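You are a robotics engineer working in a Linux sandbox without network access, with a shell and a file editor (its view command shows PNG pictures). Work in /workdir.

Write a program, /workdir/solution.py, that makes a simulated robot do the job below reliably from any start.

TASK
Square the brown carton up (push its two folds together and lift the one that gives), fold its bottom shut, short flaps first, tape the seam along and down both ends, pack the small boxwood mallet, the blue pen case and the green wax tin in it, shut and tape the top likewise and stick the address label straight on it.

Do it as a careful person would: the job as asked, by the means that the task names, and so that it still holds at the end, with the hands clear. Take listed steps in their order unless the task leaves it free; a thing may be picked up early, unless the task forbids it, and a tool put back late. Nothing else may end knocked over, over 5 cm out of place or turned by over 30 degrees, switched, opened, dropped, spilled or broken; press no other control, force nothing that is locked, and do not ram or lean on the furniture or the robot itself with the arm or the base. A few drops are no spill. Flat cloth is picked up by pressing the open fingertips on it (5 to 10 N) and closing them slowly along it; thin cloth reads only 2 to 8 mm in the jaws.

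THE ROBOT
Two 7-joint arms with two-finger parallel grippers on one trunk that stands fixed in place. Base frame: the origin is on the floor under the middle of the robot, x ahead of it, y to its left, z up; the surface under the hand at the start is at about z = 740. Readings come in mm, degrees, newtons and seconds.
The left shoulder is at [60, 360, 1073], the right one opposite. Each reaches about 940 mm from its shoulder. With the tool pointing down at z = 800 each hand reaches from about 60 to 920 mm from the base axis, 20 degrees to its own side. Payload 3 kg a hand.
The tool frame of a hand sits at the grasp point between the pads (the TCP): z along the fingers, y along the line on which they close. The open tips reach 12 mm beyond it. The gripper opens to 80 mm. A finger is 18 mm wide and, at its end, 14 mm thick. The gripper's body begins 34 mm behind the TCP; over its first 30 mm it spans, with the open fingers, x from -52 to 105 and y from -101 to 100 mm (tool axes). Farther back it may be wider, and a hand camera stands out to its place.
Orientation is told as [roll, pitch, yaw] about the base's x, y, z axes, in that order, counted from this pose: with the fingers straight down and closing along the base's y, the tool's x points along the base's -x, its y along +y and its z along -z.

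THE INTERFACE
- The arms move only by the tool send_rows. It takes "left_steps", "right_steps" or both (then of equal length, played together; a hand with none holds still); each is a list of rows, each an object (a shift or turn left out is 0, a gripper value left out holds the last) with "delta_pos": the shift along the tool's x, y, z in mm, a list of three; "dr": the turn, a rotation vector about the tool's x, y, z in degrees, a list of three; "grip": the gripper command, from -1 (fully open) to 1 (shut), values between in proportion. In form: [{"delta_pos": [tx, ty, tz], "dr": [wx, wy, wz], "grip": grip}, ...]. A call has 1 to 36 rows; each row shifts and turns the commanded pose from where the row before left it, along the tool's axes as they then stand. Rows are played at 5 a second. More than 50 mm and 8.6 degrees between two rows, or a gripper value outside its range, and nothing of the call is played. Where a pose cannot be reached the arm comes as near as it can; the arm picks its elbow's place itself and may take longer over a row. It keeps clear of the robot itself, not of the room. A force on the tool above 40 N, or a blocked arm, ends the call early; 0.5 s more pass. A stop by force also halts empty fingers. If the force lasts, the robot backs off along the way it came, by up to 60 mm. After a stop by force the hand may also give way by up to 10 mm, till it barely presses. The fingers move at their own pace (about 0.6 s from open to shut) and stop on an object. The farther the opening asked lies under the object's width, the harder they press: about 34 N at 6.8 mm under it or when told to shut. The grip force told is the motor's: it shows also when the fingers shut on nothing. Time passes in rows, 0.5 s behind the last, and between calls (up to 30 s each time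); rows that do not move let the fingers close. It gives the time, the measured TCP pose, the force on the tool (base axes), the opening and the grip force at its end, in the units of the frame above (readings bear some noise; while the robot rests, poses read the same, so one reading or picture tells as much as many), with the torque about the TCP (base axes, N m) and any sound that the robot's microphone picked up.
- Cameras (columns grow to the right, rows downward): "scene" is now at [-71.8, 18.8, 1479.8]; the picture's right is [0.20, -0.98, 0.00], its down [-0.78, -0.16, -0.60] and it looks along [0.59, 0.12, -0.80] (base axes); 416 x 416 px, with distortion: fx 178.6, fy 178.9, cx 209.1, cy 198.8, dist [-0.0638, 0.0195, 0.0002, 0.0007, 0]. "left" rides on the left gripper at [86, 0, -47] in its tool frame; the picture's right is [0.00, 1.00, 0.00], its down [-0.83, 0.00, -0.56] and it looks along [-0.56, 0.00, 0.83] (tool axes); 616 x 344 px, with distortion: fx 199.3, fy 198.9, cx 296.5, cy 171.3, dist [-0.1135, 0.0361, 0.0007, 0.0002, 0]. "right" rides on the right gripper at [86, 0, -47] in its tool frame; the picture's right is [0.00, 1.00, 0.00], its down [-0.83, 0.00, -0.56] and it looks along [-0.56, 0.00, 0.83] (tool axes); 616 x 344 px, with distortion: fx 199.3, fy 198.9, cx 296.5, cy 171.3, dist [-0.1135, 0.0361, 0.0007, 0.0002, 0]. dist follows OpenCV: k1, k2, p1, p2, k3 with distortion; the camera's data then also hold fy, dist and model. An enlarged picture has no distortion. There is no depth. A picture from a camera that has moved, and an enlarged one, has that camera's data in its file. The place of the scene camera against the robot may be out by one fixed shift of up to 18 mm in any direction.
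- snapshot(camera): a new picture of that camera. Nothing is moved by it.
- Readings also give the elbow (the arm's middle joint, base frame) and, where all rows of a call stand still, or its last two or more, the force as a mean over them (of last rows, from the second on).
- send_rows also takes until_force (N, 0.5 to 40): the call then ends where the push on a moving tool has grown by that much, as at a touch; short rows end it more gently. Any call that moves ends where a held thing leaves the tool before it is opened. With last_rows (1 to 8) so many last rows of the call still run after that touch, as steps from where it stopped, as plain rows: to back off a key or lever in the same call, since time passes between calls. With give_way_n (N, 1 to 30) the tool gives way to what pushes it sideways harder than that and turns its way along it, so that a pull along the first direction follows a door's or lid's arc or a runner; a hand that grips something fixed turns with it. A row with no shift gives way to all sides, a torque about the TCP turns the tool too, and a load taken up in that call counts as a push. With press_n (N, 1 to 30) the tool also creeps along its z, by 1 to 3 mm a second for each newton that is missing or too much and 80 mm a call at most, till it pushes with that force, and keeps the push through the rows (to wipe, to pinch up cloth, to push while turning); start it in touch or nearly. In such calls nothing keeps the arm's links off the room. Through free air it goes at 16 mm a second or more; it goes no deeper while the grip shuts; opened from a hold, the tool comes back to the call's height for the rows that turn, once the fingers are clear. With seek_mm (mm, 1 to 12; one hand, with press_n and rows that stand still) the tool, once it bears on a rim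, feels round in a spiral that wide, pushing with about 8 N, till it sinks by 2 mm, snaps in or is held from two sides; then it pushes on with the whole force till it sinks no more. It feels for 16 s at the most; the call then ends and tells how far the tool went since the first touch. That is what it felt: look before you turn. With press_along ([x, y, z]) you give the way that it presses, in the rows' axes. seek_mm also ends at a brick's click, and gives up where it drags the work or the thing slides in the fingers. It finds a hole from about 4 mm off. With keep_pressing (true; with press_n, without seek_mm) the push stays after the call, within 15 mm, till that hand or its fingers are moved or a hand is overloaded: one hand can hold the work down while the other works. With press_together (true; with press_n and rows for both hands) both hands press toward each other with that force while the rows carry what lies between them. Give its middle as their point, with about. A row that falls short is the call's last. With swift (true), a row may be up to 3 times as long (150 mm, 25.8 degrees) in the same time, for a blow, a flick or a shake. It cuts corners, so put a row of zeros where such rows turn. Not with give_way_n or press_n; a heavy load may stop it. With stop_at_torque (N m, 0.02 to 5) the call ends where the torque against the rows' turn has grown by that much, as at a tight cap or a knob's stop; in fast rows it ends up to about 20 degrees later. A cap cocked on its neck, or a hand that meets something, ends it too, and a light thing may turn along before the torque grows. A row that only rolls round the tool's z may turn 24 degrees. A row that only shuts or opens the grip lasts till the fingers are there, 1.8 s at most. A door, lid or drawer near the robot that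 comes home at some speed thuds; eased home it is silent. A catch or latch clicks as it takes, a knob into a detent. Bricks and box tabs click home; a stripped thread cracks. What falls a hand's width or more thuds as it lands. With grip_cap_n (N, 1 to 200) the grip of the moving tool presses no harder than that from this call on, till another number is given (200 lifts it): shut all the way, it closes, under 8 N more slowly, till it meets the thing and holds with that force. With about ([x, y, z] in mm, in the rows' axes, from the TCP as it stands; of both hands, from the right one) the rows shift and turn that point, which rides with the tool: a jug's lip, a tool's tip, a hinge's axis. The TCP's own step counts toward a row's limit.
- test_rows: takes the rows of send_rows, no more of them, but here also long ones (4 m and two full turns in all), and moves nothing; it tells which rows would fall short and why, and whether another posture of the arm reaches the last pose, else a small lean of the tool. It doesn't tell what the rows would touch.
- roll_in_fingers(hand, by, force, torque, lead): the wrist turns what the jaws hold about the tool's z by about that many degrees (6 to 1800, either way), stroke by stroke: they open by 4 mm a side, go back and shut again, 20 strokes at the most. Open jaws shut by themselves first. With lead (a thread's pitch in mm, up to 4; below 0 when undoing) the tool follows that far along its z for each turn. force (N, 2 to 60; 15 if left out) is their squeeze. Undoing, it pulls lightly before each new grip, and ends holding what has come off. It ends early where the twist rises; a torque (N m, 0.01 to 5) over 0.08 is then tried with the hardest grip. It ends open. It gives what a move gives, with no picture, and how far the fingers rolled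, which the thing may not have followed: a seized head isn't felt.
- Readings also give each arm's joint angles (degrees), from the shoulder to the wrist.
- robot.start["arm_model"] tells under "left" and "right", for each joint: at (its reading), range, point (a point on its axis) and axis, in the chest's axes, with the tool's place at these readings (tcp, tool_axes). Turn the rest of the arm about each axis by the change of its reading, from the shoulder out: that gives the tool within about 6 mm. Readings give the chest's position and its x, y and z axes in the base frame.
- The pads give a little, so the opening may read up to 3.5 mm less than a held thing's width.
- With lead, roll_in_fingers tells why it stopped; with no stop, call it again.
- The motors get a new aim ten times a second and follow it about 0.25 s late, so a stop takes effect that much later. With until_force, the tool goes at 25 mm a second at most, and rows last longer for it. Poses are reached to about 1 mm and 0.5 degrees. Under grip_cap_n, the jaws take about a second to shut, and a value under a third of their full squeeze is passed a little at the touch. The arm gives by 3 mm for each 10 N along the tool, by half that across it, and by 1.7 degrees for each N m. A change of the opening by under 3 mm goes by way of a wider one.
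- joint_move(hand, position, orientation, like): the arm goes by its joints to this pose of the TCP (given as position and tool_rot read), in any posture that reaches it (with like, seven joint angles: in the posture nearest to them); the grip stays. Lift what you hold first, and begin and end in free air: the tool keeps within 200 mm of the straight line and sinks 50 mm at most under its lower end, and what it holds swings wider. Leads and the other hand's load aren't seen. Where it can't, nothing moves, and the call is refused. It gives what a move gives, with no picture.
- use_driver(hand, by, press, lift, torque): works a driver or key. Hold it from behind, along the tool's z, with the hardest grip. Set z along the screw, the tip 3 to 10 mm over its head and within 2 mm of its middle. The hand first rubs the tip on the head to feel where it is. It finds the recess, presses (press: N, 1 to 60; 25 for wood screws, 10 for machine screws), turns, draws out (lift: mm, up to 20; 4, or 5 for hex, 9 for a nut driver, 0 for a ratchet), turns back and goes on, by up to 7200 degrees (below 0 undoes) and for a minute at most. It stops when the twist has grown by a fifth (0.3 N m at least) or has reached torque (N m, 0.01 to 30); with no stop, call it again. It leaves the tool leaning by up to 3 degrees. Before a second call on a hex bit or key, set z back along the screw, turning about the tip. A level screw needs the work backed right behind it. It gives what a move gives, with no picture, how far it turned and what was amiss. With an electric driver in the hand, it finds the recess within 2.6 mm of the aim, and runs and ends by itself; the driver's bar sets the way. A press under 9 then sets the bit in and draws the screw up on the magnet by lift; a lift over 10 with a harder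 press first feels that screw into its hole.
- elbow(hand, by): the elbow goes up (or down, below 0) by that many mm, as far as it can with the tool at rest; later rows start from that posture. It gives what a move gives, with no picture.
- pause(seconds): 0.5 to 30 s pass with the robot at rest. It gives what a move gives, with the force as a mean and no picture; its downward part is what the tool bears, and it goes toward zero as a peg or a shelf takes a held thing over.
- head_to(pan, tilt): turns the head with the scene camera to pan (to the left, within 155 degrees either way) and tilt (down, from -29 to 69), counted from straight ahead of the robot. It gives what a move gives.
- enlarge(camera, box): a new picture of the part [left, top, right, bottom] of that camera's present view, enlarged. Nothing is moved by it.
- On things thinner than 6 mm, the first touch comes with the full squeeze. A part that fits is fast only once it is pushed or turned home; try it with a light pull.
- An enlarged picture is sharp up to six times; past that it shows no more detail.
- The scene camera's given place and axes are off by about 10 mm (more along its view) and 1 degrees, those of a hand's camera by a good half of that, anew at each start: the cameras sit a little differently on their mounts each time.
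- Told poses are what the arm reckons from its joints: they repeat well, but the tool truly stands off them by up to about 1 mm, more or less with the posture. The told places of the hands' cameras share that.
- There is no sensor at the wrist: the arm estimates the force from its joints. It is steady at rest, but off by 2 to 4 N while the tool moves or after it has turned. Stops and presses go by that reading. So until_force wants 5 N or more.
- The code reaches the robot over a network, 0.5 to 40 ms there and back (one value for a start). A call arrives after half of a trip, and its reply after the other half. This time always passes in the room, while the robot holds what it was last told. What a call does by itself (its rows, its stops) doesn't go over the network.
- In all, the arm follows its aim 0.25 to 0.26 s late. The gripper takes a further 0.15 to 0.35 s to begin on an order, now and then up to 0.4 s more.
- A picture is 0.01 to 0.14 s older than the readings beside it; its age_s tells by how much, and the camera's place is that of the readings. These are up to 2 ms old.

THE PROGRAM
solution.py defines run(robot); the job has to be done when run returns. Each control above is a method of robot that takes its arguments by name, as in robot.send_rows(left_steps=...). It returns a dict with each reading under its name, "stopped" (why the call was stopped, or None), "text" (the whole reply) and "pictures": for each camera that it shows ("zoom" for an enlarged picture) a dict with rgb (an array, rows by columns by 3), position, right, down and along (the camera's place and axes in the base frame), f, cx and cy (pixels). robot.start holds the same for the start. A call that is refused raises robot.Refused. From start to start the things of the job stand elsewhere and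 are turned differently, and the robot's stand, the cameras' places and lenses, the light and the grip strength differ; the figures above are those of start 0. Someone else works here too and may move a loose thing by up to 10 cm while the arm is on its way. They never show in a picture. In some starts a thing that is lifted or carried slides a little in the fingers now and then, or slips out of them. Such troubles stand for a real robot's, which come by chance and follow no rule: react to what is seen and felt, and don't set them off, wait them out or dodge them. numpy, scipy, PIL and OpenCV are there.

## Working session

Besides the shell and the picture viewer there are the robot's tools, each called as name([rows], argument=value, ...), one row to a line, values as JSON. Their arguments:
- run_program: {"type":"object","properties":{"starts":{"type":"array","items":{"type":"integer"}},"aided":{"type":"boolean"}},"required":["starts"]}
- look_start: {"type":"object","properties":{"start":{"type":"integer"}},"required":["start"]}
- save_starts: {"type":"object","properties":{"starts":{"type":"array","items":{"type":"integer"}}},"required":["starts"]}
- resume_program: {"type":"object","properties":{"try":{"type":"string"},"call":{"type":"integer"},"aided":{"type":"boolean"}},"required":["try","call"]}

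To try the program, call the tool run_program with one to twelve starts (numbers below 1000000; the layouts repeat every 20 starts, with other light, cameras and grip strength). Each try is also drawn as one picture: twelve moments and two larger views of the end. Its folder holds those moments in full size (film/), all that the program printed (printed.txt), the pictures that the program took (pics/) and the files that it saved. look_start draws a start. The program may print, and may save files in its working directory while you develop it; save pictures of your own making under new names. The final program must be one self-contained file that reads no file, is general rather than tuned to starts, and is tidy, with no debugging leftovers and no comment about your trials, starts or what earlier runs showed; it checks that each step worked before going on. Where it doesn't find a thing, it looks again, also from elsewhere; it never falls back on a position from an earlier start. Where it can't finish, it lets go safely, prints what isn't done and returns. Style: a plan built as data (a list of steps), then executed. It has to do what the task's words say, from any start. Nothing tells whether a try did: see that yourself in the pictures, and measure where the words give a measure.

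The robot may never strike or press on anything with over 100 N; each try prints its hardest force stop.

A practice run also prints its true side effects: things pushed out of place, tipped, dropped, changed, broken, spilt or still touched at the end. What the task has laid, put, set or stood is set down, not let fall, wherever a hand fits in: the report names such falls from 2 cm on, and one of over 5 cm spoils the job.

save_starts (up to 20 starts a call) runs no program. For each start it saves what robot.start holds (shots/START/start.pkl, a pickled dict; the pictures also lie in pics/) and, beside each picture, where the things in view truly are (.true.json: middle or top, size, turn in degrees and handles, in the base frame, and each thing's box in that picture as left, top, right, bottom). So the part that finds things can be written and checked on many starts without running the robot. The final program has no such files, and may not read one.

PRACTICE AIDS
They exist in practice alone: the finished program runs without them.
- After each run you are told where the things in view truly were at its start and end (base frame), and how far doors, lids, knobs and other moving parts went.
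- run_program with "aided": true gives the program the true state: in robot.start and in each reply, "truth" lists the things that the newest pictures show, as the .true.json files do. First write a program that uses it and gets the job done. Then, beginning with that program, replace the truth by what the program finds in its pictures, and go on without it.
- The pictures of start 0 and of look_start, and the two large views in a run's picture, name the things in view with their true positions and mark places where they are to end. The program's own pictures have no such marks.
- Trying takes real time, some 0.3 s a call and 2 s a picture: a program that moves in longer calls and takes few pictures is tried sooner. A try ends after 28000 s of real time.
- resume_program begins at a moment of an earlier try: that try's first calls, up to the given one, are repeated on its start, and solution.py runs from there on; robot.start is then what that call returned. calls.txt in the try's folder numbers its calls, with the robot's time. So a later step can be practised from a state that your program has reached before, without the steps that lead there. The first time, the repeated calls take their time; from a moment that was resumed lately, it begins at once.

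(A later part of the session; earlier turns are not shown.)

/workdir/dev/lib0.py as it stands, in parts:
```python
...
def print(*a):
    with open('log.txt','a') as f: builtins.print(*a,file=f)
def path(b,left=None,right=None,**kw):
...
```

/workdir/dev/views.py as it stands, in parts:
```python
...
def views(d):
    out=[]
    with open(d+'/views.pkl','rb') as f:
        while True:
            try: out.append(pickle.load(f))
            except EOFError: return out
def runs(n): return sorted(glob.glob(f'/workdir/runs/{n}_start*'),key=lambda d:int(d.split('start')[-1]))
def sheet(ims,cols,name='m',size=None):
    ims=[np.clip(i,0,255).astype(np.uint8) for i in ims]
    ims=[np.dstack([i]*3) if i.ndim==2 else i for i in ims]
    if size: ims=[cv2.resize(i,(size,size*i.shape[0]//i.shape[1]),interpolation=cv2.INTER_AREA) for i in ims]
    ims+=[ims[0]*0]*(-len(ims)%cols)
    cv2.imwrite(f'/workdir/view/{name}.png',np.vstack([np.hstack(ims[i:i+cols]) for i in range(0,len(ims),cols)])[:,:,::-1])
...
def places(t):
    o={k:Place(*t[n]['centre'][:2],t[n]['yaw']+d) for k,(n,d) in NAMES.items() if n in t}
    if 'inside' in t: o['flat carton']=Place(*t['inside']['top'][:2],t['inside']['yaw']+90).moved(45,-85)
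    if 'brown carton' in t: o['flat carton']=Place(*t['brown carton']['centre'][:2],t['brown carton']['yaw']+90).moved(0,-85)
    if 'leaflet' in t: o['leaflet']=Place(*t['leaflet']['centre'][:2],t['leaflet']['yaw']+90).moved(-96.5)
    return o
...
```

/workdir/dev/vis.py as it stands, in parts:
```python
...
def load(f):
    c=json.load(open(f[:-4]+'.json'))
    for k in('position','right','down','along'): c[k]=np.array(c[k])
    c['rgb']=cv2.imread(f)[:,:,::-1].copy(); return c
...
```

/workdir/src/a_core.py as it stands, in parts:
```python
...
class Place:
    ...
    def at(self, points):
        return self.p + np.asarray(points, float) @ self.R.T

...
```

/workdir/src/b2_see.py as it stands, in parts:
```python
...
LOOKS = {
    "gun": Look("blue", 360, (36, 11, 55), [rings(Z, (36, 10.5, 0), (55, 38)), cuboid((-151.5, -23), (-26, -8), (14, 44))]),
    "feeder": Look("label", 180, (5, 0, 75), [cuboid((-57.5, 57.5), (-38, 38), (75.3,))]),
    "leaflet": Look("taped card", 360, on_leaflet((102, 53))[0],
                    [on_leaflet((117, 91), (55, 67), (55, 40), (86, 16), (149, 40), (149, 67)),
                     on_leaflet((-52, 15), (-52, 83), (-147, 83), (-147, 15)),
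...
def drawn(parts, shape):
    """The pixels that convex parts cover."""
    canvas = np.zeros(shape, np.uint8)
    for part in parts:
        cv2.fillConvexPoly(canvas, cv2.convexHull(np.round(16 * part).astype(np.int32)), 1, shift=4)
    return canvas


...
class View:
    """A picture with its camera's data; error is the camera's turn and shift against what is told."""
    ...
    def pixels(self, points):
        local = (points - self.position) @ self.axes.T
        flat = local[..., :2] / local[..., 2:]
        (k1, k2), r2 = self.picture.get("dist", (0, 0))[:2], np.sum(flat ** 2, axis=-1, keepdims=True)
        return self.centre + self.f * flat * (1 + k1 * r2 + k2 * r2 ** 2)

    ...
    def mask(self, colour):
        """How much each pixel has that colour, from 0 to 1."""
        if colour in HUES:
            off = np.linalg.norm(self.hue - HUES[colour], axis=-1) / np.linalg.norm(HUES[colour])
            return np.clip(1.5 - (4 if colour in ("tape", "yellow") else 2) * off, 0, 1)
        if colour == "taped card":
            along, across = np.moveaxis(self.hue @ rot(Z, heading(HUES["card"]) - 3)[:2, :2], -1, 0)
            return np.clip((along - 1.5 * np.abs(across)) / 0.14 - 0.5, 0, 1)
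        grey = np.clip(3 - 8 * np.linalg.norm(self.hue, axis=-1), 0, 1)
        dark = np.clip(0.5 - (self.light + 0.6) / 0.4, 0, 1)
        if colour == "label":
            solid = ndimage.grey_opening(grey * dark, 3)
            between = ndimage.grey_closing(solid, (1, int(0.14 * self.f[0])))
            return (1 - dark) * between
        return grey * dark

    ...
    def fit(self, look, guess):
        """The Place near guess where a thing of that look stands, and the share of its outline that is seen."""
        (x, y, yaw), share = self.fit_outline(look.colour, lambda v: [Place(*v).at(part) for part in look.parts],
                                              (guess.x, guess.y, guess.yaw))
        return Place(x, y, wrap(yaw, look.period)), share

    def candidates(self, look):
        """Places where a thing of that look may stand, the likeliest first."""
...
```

```bash
cd /workdir && cat dev/old_square.txt; cat dev/dbg.py; cat dev/mk dev/out dev/last; cat /tmp/run.py
```

```text
def run(robot):
    b=Bot(robot)
    RL=rpy(0,0,-90); RR=rpy(0,0,90)
    b.go(left=(V(410,130,850),RL,-.5),right=(V(410,-312,850),RR,-.5))
    b.go(left=(V(410,130,753),RL),right=(V(410,-312,753.5),RR),step=20)
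    b.by('right',(0,25,0),step=2,until_force=6); st(b,'touch')
    b.cmd['left']=b.pose('left')
    pl=V(410,b.cmd['left'][0][1],753); pr=V(410,b.cmd['right'][0][1],753.5); s=V(0,9,0); m=V(80,0,0)
    b.go(left=(pl-s/4,RL),right=(pr+s/4,RR),step=3)
    pl+=m; pr+=m
    b.go(left=(pl-s/4,RL),right=(pr+s/4,RR),step=20); st(b,'mv')
    b.go(left=(pl-s,RL),right=(pr+s,RR),step=2); st(b,'sq')
    def sq(th): return s*np.interp(th,[4,12,30],[1,.4,.1])
    def fold(th):
        t=np.radians(th); back=max(0,43-56/np.tan(t),43-94/np.tan(t))
        return (pr+V(0,170-170*np.cos(t)-3*np.sin(t)-back,170*np.sin(t)-6-np.interp(th,[8,60],[0,5]))+sq(th),RR)
    for A in([2.5,3,3.5,4,5,6],[7,8,10,12,14,17,20],range(23,70,3),range(71,101,3)):
        path(b,right=[fold(t) for t in A],left=[(pl-sq(t),RL) for t in A]); st(b,A[-1])
    b.call('pause',seconds=1); st(b); b.call('pause',seconds=20); st(b); J(b)
    path(b,right=[(fold(t)[0]+V(0,-5,0),RR) for t in range(95,40,-4)]); st(b)
    b.go(left=(pl+V(0,10,60),RL),right=(b.cmd['right'][0]+V(0,-50,10),RR)); st(b)
    b.go(left=(V(480,300,1050),RL),right=(V(400,-250,1000),RR)); st(b)
    T=truth(b); c=V(*T['back bottom flap']['pivot']); h=c[2]-740; yg=(c[1]+T['inside']['top'][1])/2; xp=c[0]+51+136
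    def Gp(psi): t=np.radians(psi); return V(xp-262*np.cos(t)+h*np.sin(t),yg,740+262*np.sin(t)+h*np.cos(t))
    R=rot((0,1,0),-45)@RR
    b.go(right=(Gp(0)+V(-30,0,-15)-R[:,1]*40-R[:,2]*30,R,-1)); st(b); J(b)
    b.go(right=(Gp(0)+V(-30,0,-15)-R[:,1]*40,R),step=15)
    b.go(right=(Gp(0)+V(-5,0,-15)-R[:,1]*40,R),step=10); st(b,'hook'); J(b)
    path(b,right=[(Gp(a)-R[:,1]*np.interp(a,[10,45],[40,6]),R,np.interp(a,[10,45],[-1,.7])) for a in range(0,46,3)]); st(b)
    b.go(right=(Gp(45),R,1)); st(b,'pinch')
    b.call('snapshot',camera='scene')
    path(b,right=[(Gp(a)+V(-(a-45)*3,0,min(10,a-45)),rot((0,1,0),a-90)@RR) for a in range(48,91,3)]); st(b); J(b)
    b.by('right',(0,0,-10),step=3); st(b)
    truth(b,full=True)
def run(robot):
    b=Bot(robot); RL=rpy(0,0,-90); RR=rpy(0,0,90); Z=V(0,0,1); Y=V(0,1,0)
    truth(b); HL=V(490,123,742); HR=HL-240*Y
    def PR(th,off=0):
        t=np.radians(th); F=HR+170*V(0,-np.cos(t),np.sin(t)); tau=np.interp(th,[92,117],[0,25]); Q=rot((1,0,0),-tau)
        tb=np.radians(min(th,94)); back=0
        n=-Y if th<90 else V(0,-np.sin(t),-np.cos(t))
        side=min(n@Q@V(0,9,z) for z in(-12,34)); top=min((Q@p)[2] for p in(V(0,10,34),V(0,20,35),V(0,52,44)))
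        dz=np.interp(th,[80,92,108,115],[37,-2.5,-2.5,0])
        d=np.linalg.solve([n[1:],[0,1]],[2-side+off,1.75-top+dz+off])
        return F+V(0,*d)+Y*(np.interp(th,[97,135],[0,10])-back),Q@RR,-.5
    def PL(th):
        t=np.radians(th); up=np.interp(th,[56,72],[0,32])
        return HL+V(0,11+max(0,43-(56+up)/np.tan(t),43-(94+up)/np.tan(t))+np.interp(th,[45,60],[-1,3]),12+up),RL,-.5
    b.cmd['left']=(V(490,131,753),RL); b.cmd['right']=(V(490,-285,804),RR)
    for A in(range(20,51,3),range(53,72,3),[74,77]+list(range(80,91)),[91,92,93,94,94,94]):
        r=path(b,right=[PR(t) for t in A],left=[PL(t) for t in A]); st(b,A[-1])
        if r['stopped']: return
    b.by('left',(0,10,0)); b.by('left',(0,10,60)); b.by('left',(0,150,150)); st(b)
    for A in([96,98,100],[102,104,106,108,110],[112,114,116,118,120],[122,124,126,128,130],[132,134,135],[136],[137]):
        r=path(b,right=[PR(t) for t in list(A)+[A[-1]]*3]); st(b,A[-1])
        if r['stopped']: return
    szoom(b,(490,-100,850),50)
    b.call('pause',seconds=20); st(b); ft(b)
    path(b,right=[PR(t,np.interp(t,[100,135],[7,0])) for t in range(133,92,-3)]); st(b)
    b.by('right',(0,-40,10),step=10); b.by('right',(0,-10,70))
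    b.go(left=(V(480,300,1050),RL),right=(V(400,-250,1000),RR)); st(b)
    T=truth(b); c=V(*T['back bottom flap']['pivot']); h=c[2]-740; yg=c[1]; xp=c[0]+51+136
    if h<160: return
    def Gp(psi): t=np.radians(psi); return V(xp-262*np.cos(t)+h*np.sin(t),yg,740+262*np.sin(t)+h*np.cos(t))
    R=rot((0,1,0),-45)@RR
    b.go(right=(Gp(0)+V(-30,0,-15)-R[:,1]*40-R[:,2]*30,R,-1)); st(b); J(b)
    b.go(right=(Gp(0)+V(-30,0,-15)-R[:,1]*40,R),step=15)
    b.go(right=(Gp(0)+V(-5,0,-15)-R[:,1]*40,R),step=10); st(b,'hook'); J(b)
    path(b,right=[(Gp(a)-R[:,1]*np.interp(a,[10,45],[40,6]),R,np.interp(a,[10,45],[-1,.7])) for a in range(0,46,3)]); st(b)
    b.go(right=(Gp(45),R,1)); st(b,'pinch')
    path(b,right=[(Gp(a)+V(-(a-45)*4.5,0,min(10,a-45)),rot((0,1,0),a-90)@RR) for a in range(48,91,3)]); st(b); J(b)
    p=b.cmd['right'][0]; C0=p-V(85,0,0); C1=V(500,-60,p[2])
    path(b,right=[(C0+(C1-C0)*a/90+rot(Z,-a)@V(85,0,0),rot(Z,-a)@RR) for a in range(5,91,5)]); st(b)
    b.by('right',(0,0,-8),step=3); st(b); J(b)
    T=truth(b); szoom(b,(500,-60,900),50)
    print({k:v['pivot'] for k,v in T.items() if 'bottom' in k})


# ======== DEV ONLY
import builtins, json
def log(*a):
    with open('log.txt','a') as f: builtins.print(*a,file=f)
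_call=Arms.call
def T(arms): return {t['name'].replace('brown carton ',''):t for t in arms.now.get('truth',[])}
def I(v): return str(np.round(v).astype(int).tolist()).replace(' ','')
def call(self,name,**k):
    import inspect
    r=_call(self,name,**k); self.n=getattr(self,'n',0)+1
    with open('replies.jsonl','a') as f: f.write(json.dumps({'call':name,**{k:v for k,v in r.items() if k not in('pictures','text')},'tail':r['text'].split('head pan, tilt')[-1]},default=str)+'\n')
    if name in('snapshot','enlarge'): return r
    fn=[f.function for f in inspect.stack(0)[1:] if f.function not in('_send','try_move','move','go','shift','grip','both','wait','call')][0]
    l=self.now; t=T(self); s=f"{self.n} {fn[:12]} t{l['clock']:.0f}"
    for h in HANDS:
        if h+'_steps' in k or k.get('hand')==h: s+=f" {h[0]}{I(l[h+'_position'])} F{I(l[h+'_wrist_force'])} g{l[h+'_finger_gap']:.0f}"
        elif np.linalg.norm(l[h+'_wrist_force'])>6: s+=f" {h[0]}F{I(l[h+'_wrist_force'])}"
        q=np.array(l[h+'_joint angles']); m=self.model[h]
        if (h+'_steps' in k and np.minimum(q-m.range[:,0],m.range[:,1]-q).min()<4) or k.get('hand')==h: s+=' q'+I(q)
    old=getattr(self,'seen',{}); new={}
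    if 'brown carton' in t: c=t['brown carton']; new['C']=f"{I(c['centre'])}y{c['yaw']:.0f}t{c['tilt']:.0f}"
    for n in sorted(t):
        if 'now' in t[n] and n not in('back wall','right wall'): new[''.join(w[0] for w in n.split()[:2])]=f":{t[n]['now']:.0f}"
    s+=''.join(f' {a}{b}' for a,b in new.items() if old.get(a)!=b); self.seen={**old,**new}
    tail=[x for x in r['text'].split('head pan, tilt')[-1].split('\n')[1:] if not x.startswith('stops so far')]
    log(s,' / '.join(tail)[:200])
    return r
Arms.call=call
_init=Arms.__init__
def init(self,robot):
    if 'arm_model' not in robot.start: robot.start['arm_model']=ARM_MODEL
    _init(self,robot)
Arms.__init__=init
def truth(arms,cam='scene'): arms.call('snapshot',camera=cam); return T(arms)
def true_box(arms):
    t=truth(arms); c=t['brown carton']; yaw=wrap(c['yaw'],180)
    if 'inside' in t: return Place(*t['inside']['top'][:2],yaw)
    p=Place(*c['centre'][:2],c['yaw']).moved(y=-86.6 if c['centre'][2]<830 else 86.6); return Place(p.x,p.y,yaw)
def _proj(c,P):
    P=np.atleast_2d(P)-c['position']; x=P@c['right']/(P@c['along']); y=P@c['down']/(P@c['along'])
    if 'dist' in c:
        k1,k2,p1,p2,k3=c['dist']; r2=x*x+y*y; g=1+k1*r2+k2*r2*r2
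        x,y=x*g,y*g
    return np.c_[c['cx']+c['f']*x,c['cy']+c.get('fy',c['f'])*y]
def szoom(arms,P,half=45):
    if not hasattr(arms,'sc'): arms.sc=arms.call('snapshot',camera='scene')['pictures']['scene']
    x,y=_proj(arms.sc,vec(*P))[0]
    return arms.call('enlarge',camera='scene',box=[int(x-half),int(y-half),int(x+half),int(y+half)])
def true_things(arms,cam='scene'):
    t=truth(arms,cam); out={}
    for k,n,d in(('pen case','blue pen case',0),('tin','green wax tin',0),('mallet','small boxwood mallet',90),('feeder','address label',90),('gun','blue tape gun',0)):
        if n in t: out[k]=Place(*t[n]['centre'][:2],t[n]['yaw']+d)
    return out
def show(arms,cam='scene'):
    t=truth(arms,cam)
    log('   ',*[f"{n.split()[-1]}{I(v['centre'])}y{v['yaw']:.0f}t{v['tilt']:.0f}" for n,v in t.items() if 'tilt' in v])
def cam_pose(target,along,dist,down):
    a=unit(along); r=unit(np.cross(down,a)); d=np.cross(a,r)
    R=Rotation.from_matrix(np.c_[r,d,a]@np.c_[vec(0,1,0),vec(-.829,0,-.559),vec(-.559,0,.829)].T).as_matrix()
    return Pose(vec(*target)-a*dist-R@vec(86,0,-47),R)
def hzoom(arms,h,k=2,at=(300,172)):
    w,hh=308/k,172/k
    return arms.call('enlarge',camera=h,box=[int(at[0]-w),int(at[1]-hh),int(at[0]+w),int(at[1]+hh)])
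import pickle
_look=Eye.look
def look(self,*a,**k):
    import inspect
    v=_look(self,*a,**k)
    with open('views.pkl','ab') as f: pickle.dump(dict(tag=getattr(self,'tag',None),fn=[x.function for x in inspect.stack(0)[1:5]],picture=v.picture,error=self.error,truth=T(self.arms),hands={h:tuple(self.arms.pose(h))[:2]+(self.arms.gap(h),) for h in HANDS},n=self.arms.n),f)
    return v
Eye.look=look
NAMES={'pen case':('blue pen case',0),'tin':('green wax tin',0),'mallet':('small boxwood mallet',90),'feeder':('address label',90),'gun':('blue tape gun',0)}
def places(t):
    o={k:Place(*t[n]['centre'][:2],t[n]['yaw']+d) for k,(n,d) in NAMES.items() if n in t}
    if 'inside' in t: o['flat carton']=Place(*t['inside']['top'][:2],t['inside']['yaw']+90).moved(45,-85)
    if 'leaflet' in t: o['leaflet']=Place(*t['leaflet']['centre'][:2],t['leaflet']['yaw']+90).moved(-96.5)
    return o
Place.__repr__=lambda p:f"({p.x:.0f},{p.y:.0f},{p.yaw:.0f})"
def diff(p,q): return f"[{p.x-q.x:.1f},{p.y-q.y:.1f},{wrap(p.yaw-q.yaw,180):.1f}]"
#!/bin/bash
cd /workdir; cat src/*.py > solution.py
if [ -n "$1" ]; then
python3 -c "
import pickle;print('ARM_MODEL=',pickle.load(open('shots/0/start.pkl','rb'))['arm_model'])" >> solution.py
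cat dev/dbg.py >> solution.py; cat "$@" >> solution.py; fi
python3 -m py_compile solution.py
#!/bin/bash
cd /workdir; date; R=$(dev/last); sed "s/\.0\b//g" $R/log.txt | cut -c1-${2:-220}; tail -1 $R/calls.txt; ls $R/pics/*zoom.png >/dev/null 2>&1 && python3 dev/montage.py view/m.png ${1:-3} 1 $R/pics/*zoom.png
#!/bin/bash
ls -d /workdir/runs/* | sort -V | tail -${1:-1}
def run(robot):
    arms=Arms(robot); park(arms); eye=Eye(arms); calibrate(arms,eye); park(arms)
    v=eye.overview(); th=survey(v,LOOKS,{}); th['table']=table_corner(v); P=places(T(arms)); P.update(places(truth(arms)))
    json.dump({k:(p.x,p.y,p.yaw) for k,p in th.items()},open('things.json','w'))
    log('RES',th['table'],*[f"{n[:3]}{diff(th[n],P[n]) if n in P else '?'}" if n in th else n.upper() for n in LOOKS])
```

```bash
cd /workdir; cat dev/views.py; cat /tmp/t3.py; cat dev/fake.py; cat dev/layouts.py; cat dev/links.py
```

```text
import pickle,glob,sys,cv2,numpy as np
sys.path.insert(0,'/workdir')
def views(d):
    out=[]
    with open(d+'/views.pkl','rb') as f:
        while True:
            try: out.append(pickle.load(f))
            except EOFError: return out
def runs(n): return sorted(glob.glob(f'/workdir/runs/{n}_start*'),key=lambda d:int(d.split('start')[-1]))
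def sheet(ims,cols,name='m',size=None):
    ims=[np.clip(i,0,255).astype(np.uint8) for i in ims]
    ims=[np.dstack([i]*3) if i.ndim==2 else i for i in ims]
    if size: ims=[cv2.resize(i,(size,size*i.shape[0]//i.shape[1]),interpolation=cv2.INTER_AREA) for i in ims]
    ims+=[ims[0]*0]*(-len(ims)%cols)
    cv2.imwrite(f'/workdir/view/{name}.png',np.vstack([np.hstack(ims[i:i+cols]) for i in range(0,len(ims),cols)])[:,:,::-1])
from solution import *
NAMES={'pen case':('blue pen case',0),'tin':('green wax tin',0),'mallet':('small boxwood mallet',90),'feeder':('address label',90),'gun':('blue tape gun',0)}
TAGS={'blue pen case':'pen case','green wax tin':'tin','small boxwood mallet':'mallet','label feeder':'feeder','blue tape gun':'gun','brown carton':'flat carton'}
def places(t):
    o={k:Place(*t[n]['centre'][:2],t[n]['yaw']+d) for k,(n,d) in NAMES.items() if n in t}
    if 'inside' in t: o['flat carton']=Place(*t['inside']['top'][:2],t['inside']['yaw']+90).moved(45,-85)
    if 'brown carton' in t: o['flat carton']=Place(*t['brown carton']['centre'][:2],t['brown carton']['yaw']+90).moved(0,-85)
    if 'leaflet' in t: o['leaflet']=Place(*t['leaflet']['centre'][:2],t['leaflet']['yaw']+90).moved(-96.5)
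    return o
def overlay(v,parts,k=1,im=None):
    im=cv2.resize(v.picture['rgb'],None,fx=k,fy=k,interpolation=cv2.INTER_CUBIC) if im is None else im
    P=[v.pixels(p) for p in parts]; w,n=outline_of(P,v.shape)
    for p in w@np.vstack(P): cv2.circle(im,tuple(np.round((p+.5)*k-.5).astype(int).tolist()),1,(255,0,0),-1)
    return im
np.set_printoptions(precision=2,suppress=True,linewidth=200)
import sys; sys.path.insert(0,'/workdir/dev')
from views import *
errs,WH=pickle.load(open('/tmp/E.pkl','rb'))
for d in runs('051'):
    V=views(d); e=Eye.__new__(Eye); e.error=np.zeros(6); spots=[]
    for x in V:
        if x['tag'] in HANDS:
            e.arms=type('A',(),{'pose':lambda s,h:Pose(*x['hands'][h][:2])})(); e.look=lambda *a:View(x['picture'],e.error,WH[d])
            spots+=filter(None,[e.spot_hand(x['tag'])]); n=spots and e.adjust(spots)
    v=View(V[0]['picture'],e.error,WH[d]); th=survey(v,LOOKS,{}); t={}
    for x in V: t.update(x['truth'])
    P=places(t); print(n,table_corner(v),*[f"{n[:3]}{diff(th[n],P[n]) if n in P else '?'}" if n in th else n.upper() for n in LOOKS])
"""Kinematic stand-in for the robot: plain pseudo-inverse IK, no contacts."""
import sys; sys.path[:0]=['/workdir','/workdir/dev']
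from kin import *
import solution as so, inspect
class Fake:
    class Refused(Exception): pass
    def __init__(s,ql=None,qr=None,verbose=True):
        s.q={'left':np.array(ql or S['left_joint angles'],float),'right':np.array(qr or S['right_joint angles'],float)}
        s.cmd={h:ARM[h].fk(s.q[h])[:2] for h in s.q}; s.t=0; s.g={'left':80,'right':80}; s.verbose=verbose; s.rec=[]
        s.start={**s.reply(),'arm_model':S['arm_model']}
    def reply(s):
        r={'stopped':None,'text':'','clock':s.t,'chest position':[0,0,1073],'chest axes':np.eye(3).tolist()}
        for h,q in s.q.items():
            p,R,P,A=ARM[h].fk(q)
            r.update({h+'_position':p,h+'_tool_rot':Rot.from_matrix(R@so.FINGERS_DOWN).as_euler('xyz',degrees=True),h+'_wrist_force':[0,0,3*s.t],h+'_finger_gap':s.g[h],h+'_joint angles':q,h+'_elbow':P[3]})
        return r
    def send_rows(s,**k):
        fn=[f for f in inspect.stack(0)[1:] if f.function not in('_send','try_move','move','go','shift','grip','both','wait','call')]
        fn=f'{fn[1].function}:{fn[1].lineno}h' if fn[0].function=='hover' else f'{fn[0].function}:{fn[0].lineno}'
        for h in s.q:
            ey=-1e9; m=np.full(7,999.); err=0
            for row in k.get(h+'_steps',[]):
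                p,R=s.cmd[h]; p=p+R@row['delta_pos']; R=R@Rot.from_rotvec(row['dr'],degrees=True).as_matrix(); s.cmd[h]=p,R
                s.q[h],e=ARM[h].line(s.q[h],p,R); err=max(err,e)
                ey=max(ey,ARM[h].fk(s.q[h])[2][3][1]); m=np.minimum(m,ARM[h].margin(s.q[h]))
            if h+'_steps' in k:
                n=len(k[h+'_steps']); s.rec.append((fn,h,ey,m.min(),m.argmin()+1,err,s.q[h].round().astype(int).tolist()))
                if s.verbose: print('%s %s ey%.0f m%.0f@%d e%.0f %s'%s.rec[-1])
        s.t+=n/5+.5; return s.reply()
    def pause(s,seconds): s.t+=seconds; return s.reply()
    def joint_move(s,hand,position,orientation,like):
        R=Rot.from_euler('xyz',orientation,degrees=True).as_matrix()@so.FINGERS_DOWN; s.cmd[hand]=np.array(position),R
        s.q[hand],e=ARM[hand].ik(like,*s.cmd[hand])
        if s.verbose: print('   joint_move',hand,s.q[hand].round())
        return s.reply()
import json,glob,numpy as np,cv2,sys
sys.path.insert(0,'dev')
from vis import *
ims=[]
for s in range(20):
    c=load(f'shots/{s}/pics/000_scene.png')
    im=ortho(c,(0,0,750),(0,-1,0),(1,0,0),(-600,700),(150,1100),s=.36,grid=0)
    for y in range(-600,701,200): cv2.line(im,(int((y+600)*.36),0),(int((y+600)*.36),8),(0,255,255),1)
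    for x in range(200,1101,200): cv2.putText(im,str(x),(0,int((1100-x)*.36)),0,.35,(0,255,255),1)
    cv2.drawMarker(im,(int(600*.36),int(600*.36)),(0,255,0),0,8)
    cv2.putText(im,str(s),(420,20),0,.6,(0,0,255),2)
    ims.append(im)
cv2.imwrite('view/a.png',np.vstack([np.hstack(ims[i:i+4]) for i in range(0,20,4)]))
import sys,json; sys.path[:0]=['/workdir','/workdir/dev']
from kin import *
from solution import *
def bulge(h,q,s1=115,r=50):
    p,R,P,A=ARM[h].fk(np.array(q,float))
    a=A[5]; w=P[5]+a*((P[4]-P[5])@a)
    u=unit(np.cross(a,A[4])); v=np.cross(a,u); sg=1
    return w,a,P[3],np.array([w+sg*a*s+r*(cos(t)*u+sin(t)*v) for s in np.arange(-50,s1+1,5) for t in range(0,360,8)])
def flap_edges(box,rim=104,ang=49):
    e=[(sx*122,y,rim+81) for sx in(-1,1) for y in range(-85,86,5)]+[(x,sy*(87+85*sin(ang)),rim+85*cos(ang)) for sy in(-1,1) for x in range(-120,121,5)]
    return box.at(e)
def bulge_clear(h,q,E):
    w,a,_,_=bulge(h,q); d=E-w; s=-d@a; rad=np.linalg.norm(d+np.outer(s,a),axis=1)
    return np.maximum(rad-51,np.maximum(s-130,-55-s)).min()
```

View /workdir/start0/pics/000_scene.png

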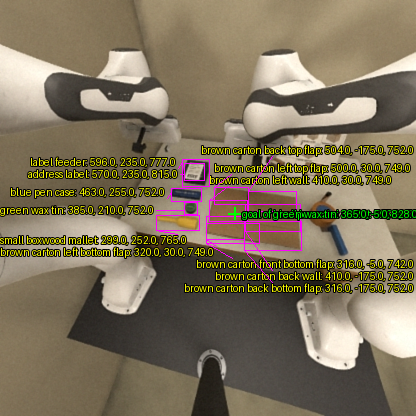

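```bash
cd /workdir && cat > /tmp/t4.py <<'E'
import sys; sys.path.insert(0,'/workdir/dev')
from views import *
errs,WH=pickle.load(open('/tmp/E.pkl','rb'))
ims=[]
for d in runs('051'):
    V=views(d); t={}
    for x in V: t.update(x['truth'])
    v=View(V[0]['picture'],errs[d],WH[d]); P=places(t)['feeder']
    c=v.pixels(P.at((20,0,75))).astype(int); s=70
    crop=lambda im: cv2.resize(np.ascontiguousarray(im[c[1]-s:c[1]+s,c[0]-s:c[0]+s]).astype(np.float32),(280,280))
    ims+=[crop(v.picture['rgb']),crop(255*v.mask('dark')),crop(255*v.mask('label'))]
    print(v.shape,v.f,v.candidates(LOOKS['feeder']),v.fit(LOOKS['feeder'],P),P)
sheet(ims,6)
E
python3 /tmp/t4.py
```

```text
(416, 416) [285.6 285.6] [(570,234,0), (999,-240,60), (830,586,110)] ((572,235,0), np.float64(0.9615384615384616)) (570,235,0)
(416, 416) [282.1 282.1] [(578,290,-90), (822,613,90), (349,617,-30), (981,-121,140)] ((549,287,-15), np.float64(0.6785714285714286)) (549,287,-15)
(416, 416) [283.4 283.4] [(818,611,-70)] ((618,325,-43), np.float64(0.44)) (612,317,-30)
(416, 416) [266.3 266.3] [(784,594,-50)] ((831,202,-27), 0.0) (831,202,-27)
(416, 416) [283.8 283.8] [(775,235,-180), (812,593,-110)] ((769,235,0), np.float64(1.0)) (770,235,0)
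(416, 416) [276.3 276.3] [(698,108,-180), (738,-10,100), (809,630,-60)] ((695,108,1), np.float64(1.0)) (696,108,1)
```

View /workdir/view/m.png

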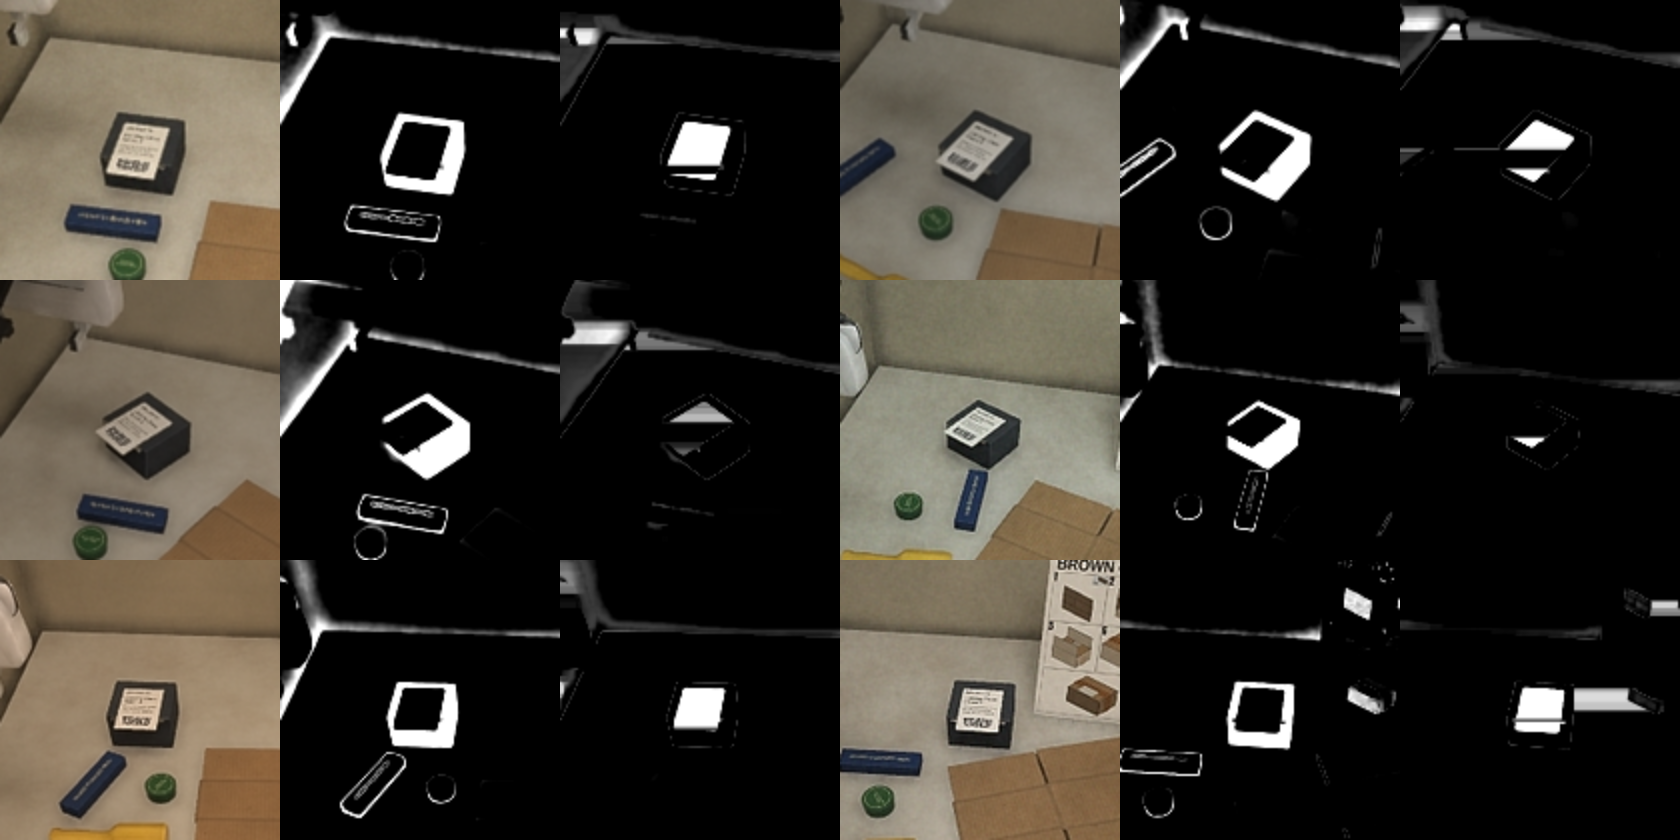

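```bash
cd /workdir && python3 - <<'E'
s=open('src/b2_see.py').read()
old=s[s.index("            solid = ndimage.grey_opening"):s.index("        return grey * dark")]
new='''            solid = np.uint8(ndimage.grey_opening(grey * dark, 2) > 0.5)
            hulls = map(cv2.convexHull, cv2.findContours(solid, cv2.RETR_EXTERNAL, cv2.CHAIN_APPROX_SIMPLE)[0])
            return (1 - dark) * drawn([hull for hull in hulls if np.ptp(hull, axis=0).max() < 0.25 * self.f[0]], self.shape)
'''
s=s.replace(old,new); open('src/b2_see.py','w').write(s)
E
dev/mk /tmp/run.py; python3 /tmp/t4.py; python3 /tmp/t3.py
```

```text
(416, 416) [285.6 285.6] [(572,235,-180)] ((570,235,0), np.float64(1.0)) (570,235,0)
(416, 416) [282.1 282.1] [(553,285,170)] ((549,286,-15), np.float64(1.0)) (549,287,-15)
(416, 416) [283.4 283.4] [(616,312,150), (927,699,-180)] ((612,316,-31), np.float64(0.9230769230769231)) (612,317,-30)
(416, 416) [266.3 266.3] [(834,200,160)] ((830,202,-27), np.float64(1.0)) (831,202,-27)
(416, 416) [283.8 283.8] [(772,235,-180)] ((769,235,0), np.float64(1.0)) (770,235,0)
(416, 416) [276.3 276.3] [(698,107,-180)] ((695,108,1), np.float64(1.0)) (696,108,1)
10 (219,537,0) gun[-1.2,0.7,0.4] fee[-0.9,0.6,0.2] lea[-1.9,0.3,0.3] pen[-0.3,0.8,0.2] tin[-0.5,0.7,-89.5] mal[-0.4,0.6,-0.5] fla[-0.7,-1.3,0.4]
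10 (219,633,0) gun[-0.6,-0.2,0.4] fee[0.0,-1.0,0.1] lea[-0.1,-1.6,-0.2] pen[-1.0,-1.3,-0.7] tin[-0.3,-0.3,-63.1] mal[-0.2,-1.5,0.5] fla[-0.9,-1.3,-0.1]
8 (219,585,0) gun[0.1,0.1,0.2] fee[1.4,-0.6,-0.2] lea[1.3,-0.8,-0.2] pen[1.2,-0.9,0.5] tin[1.9,-1.1,84.9] mal[-0.8,-2.0,0.3] fla[0.5,-1.4,0.5]
10 (417,534,0) gun[-0.8,-0.2,-0.3] fee[-2.2,-0.3,-0.3] lea[-1.5,0.8,-0.1] pen[0.2,-0.7,0.1] tin[-1.6,-0.6,-8.5] mal[-0.8,-0.7,-1.0] fla[-0.4,-1.0,1.0]
10 (417,534,0) gun[-1.3,0.3,0.1] fee[-1.1,0.1,0.0] lea? pen[-0.6,-0.2,0.5] tin[-0.9,-0.2,27.8] mal[-0.6,-1.0,-1.2] fla[-0.8,-1.2,0.7]
10 (318,534,0) gun[-2.4,0.7,-0.2] fee[-2.5,-0.2,-0.3] lea[-2.9,0.6,-0.2] pen[-1.8,0.1,0.1] tin[-1.6,0.0,-41.6] mal[-0.5,-0.2,-1.4] fla[-0.8,-0.1,0.4]
```

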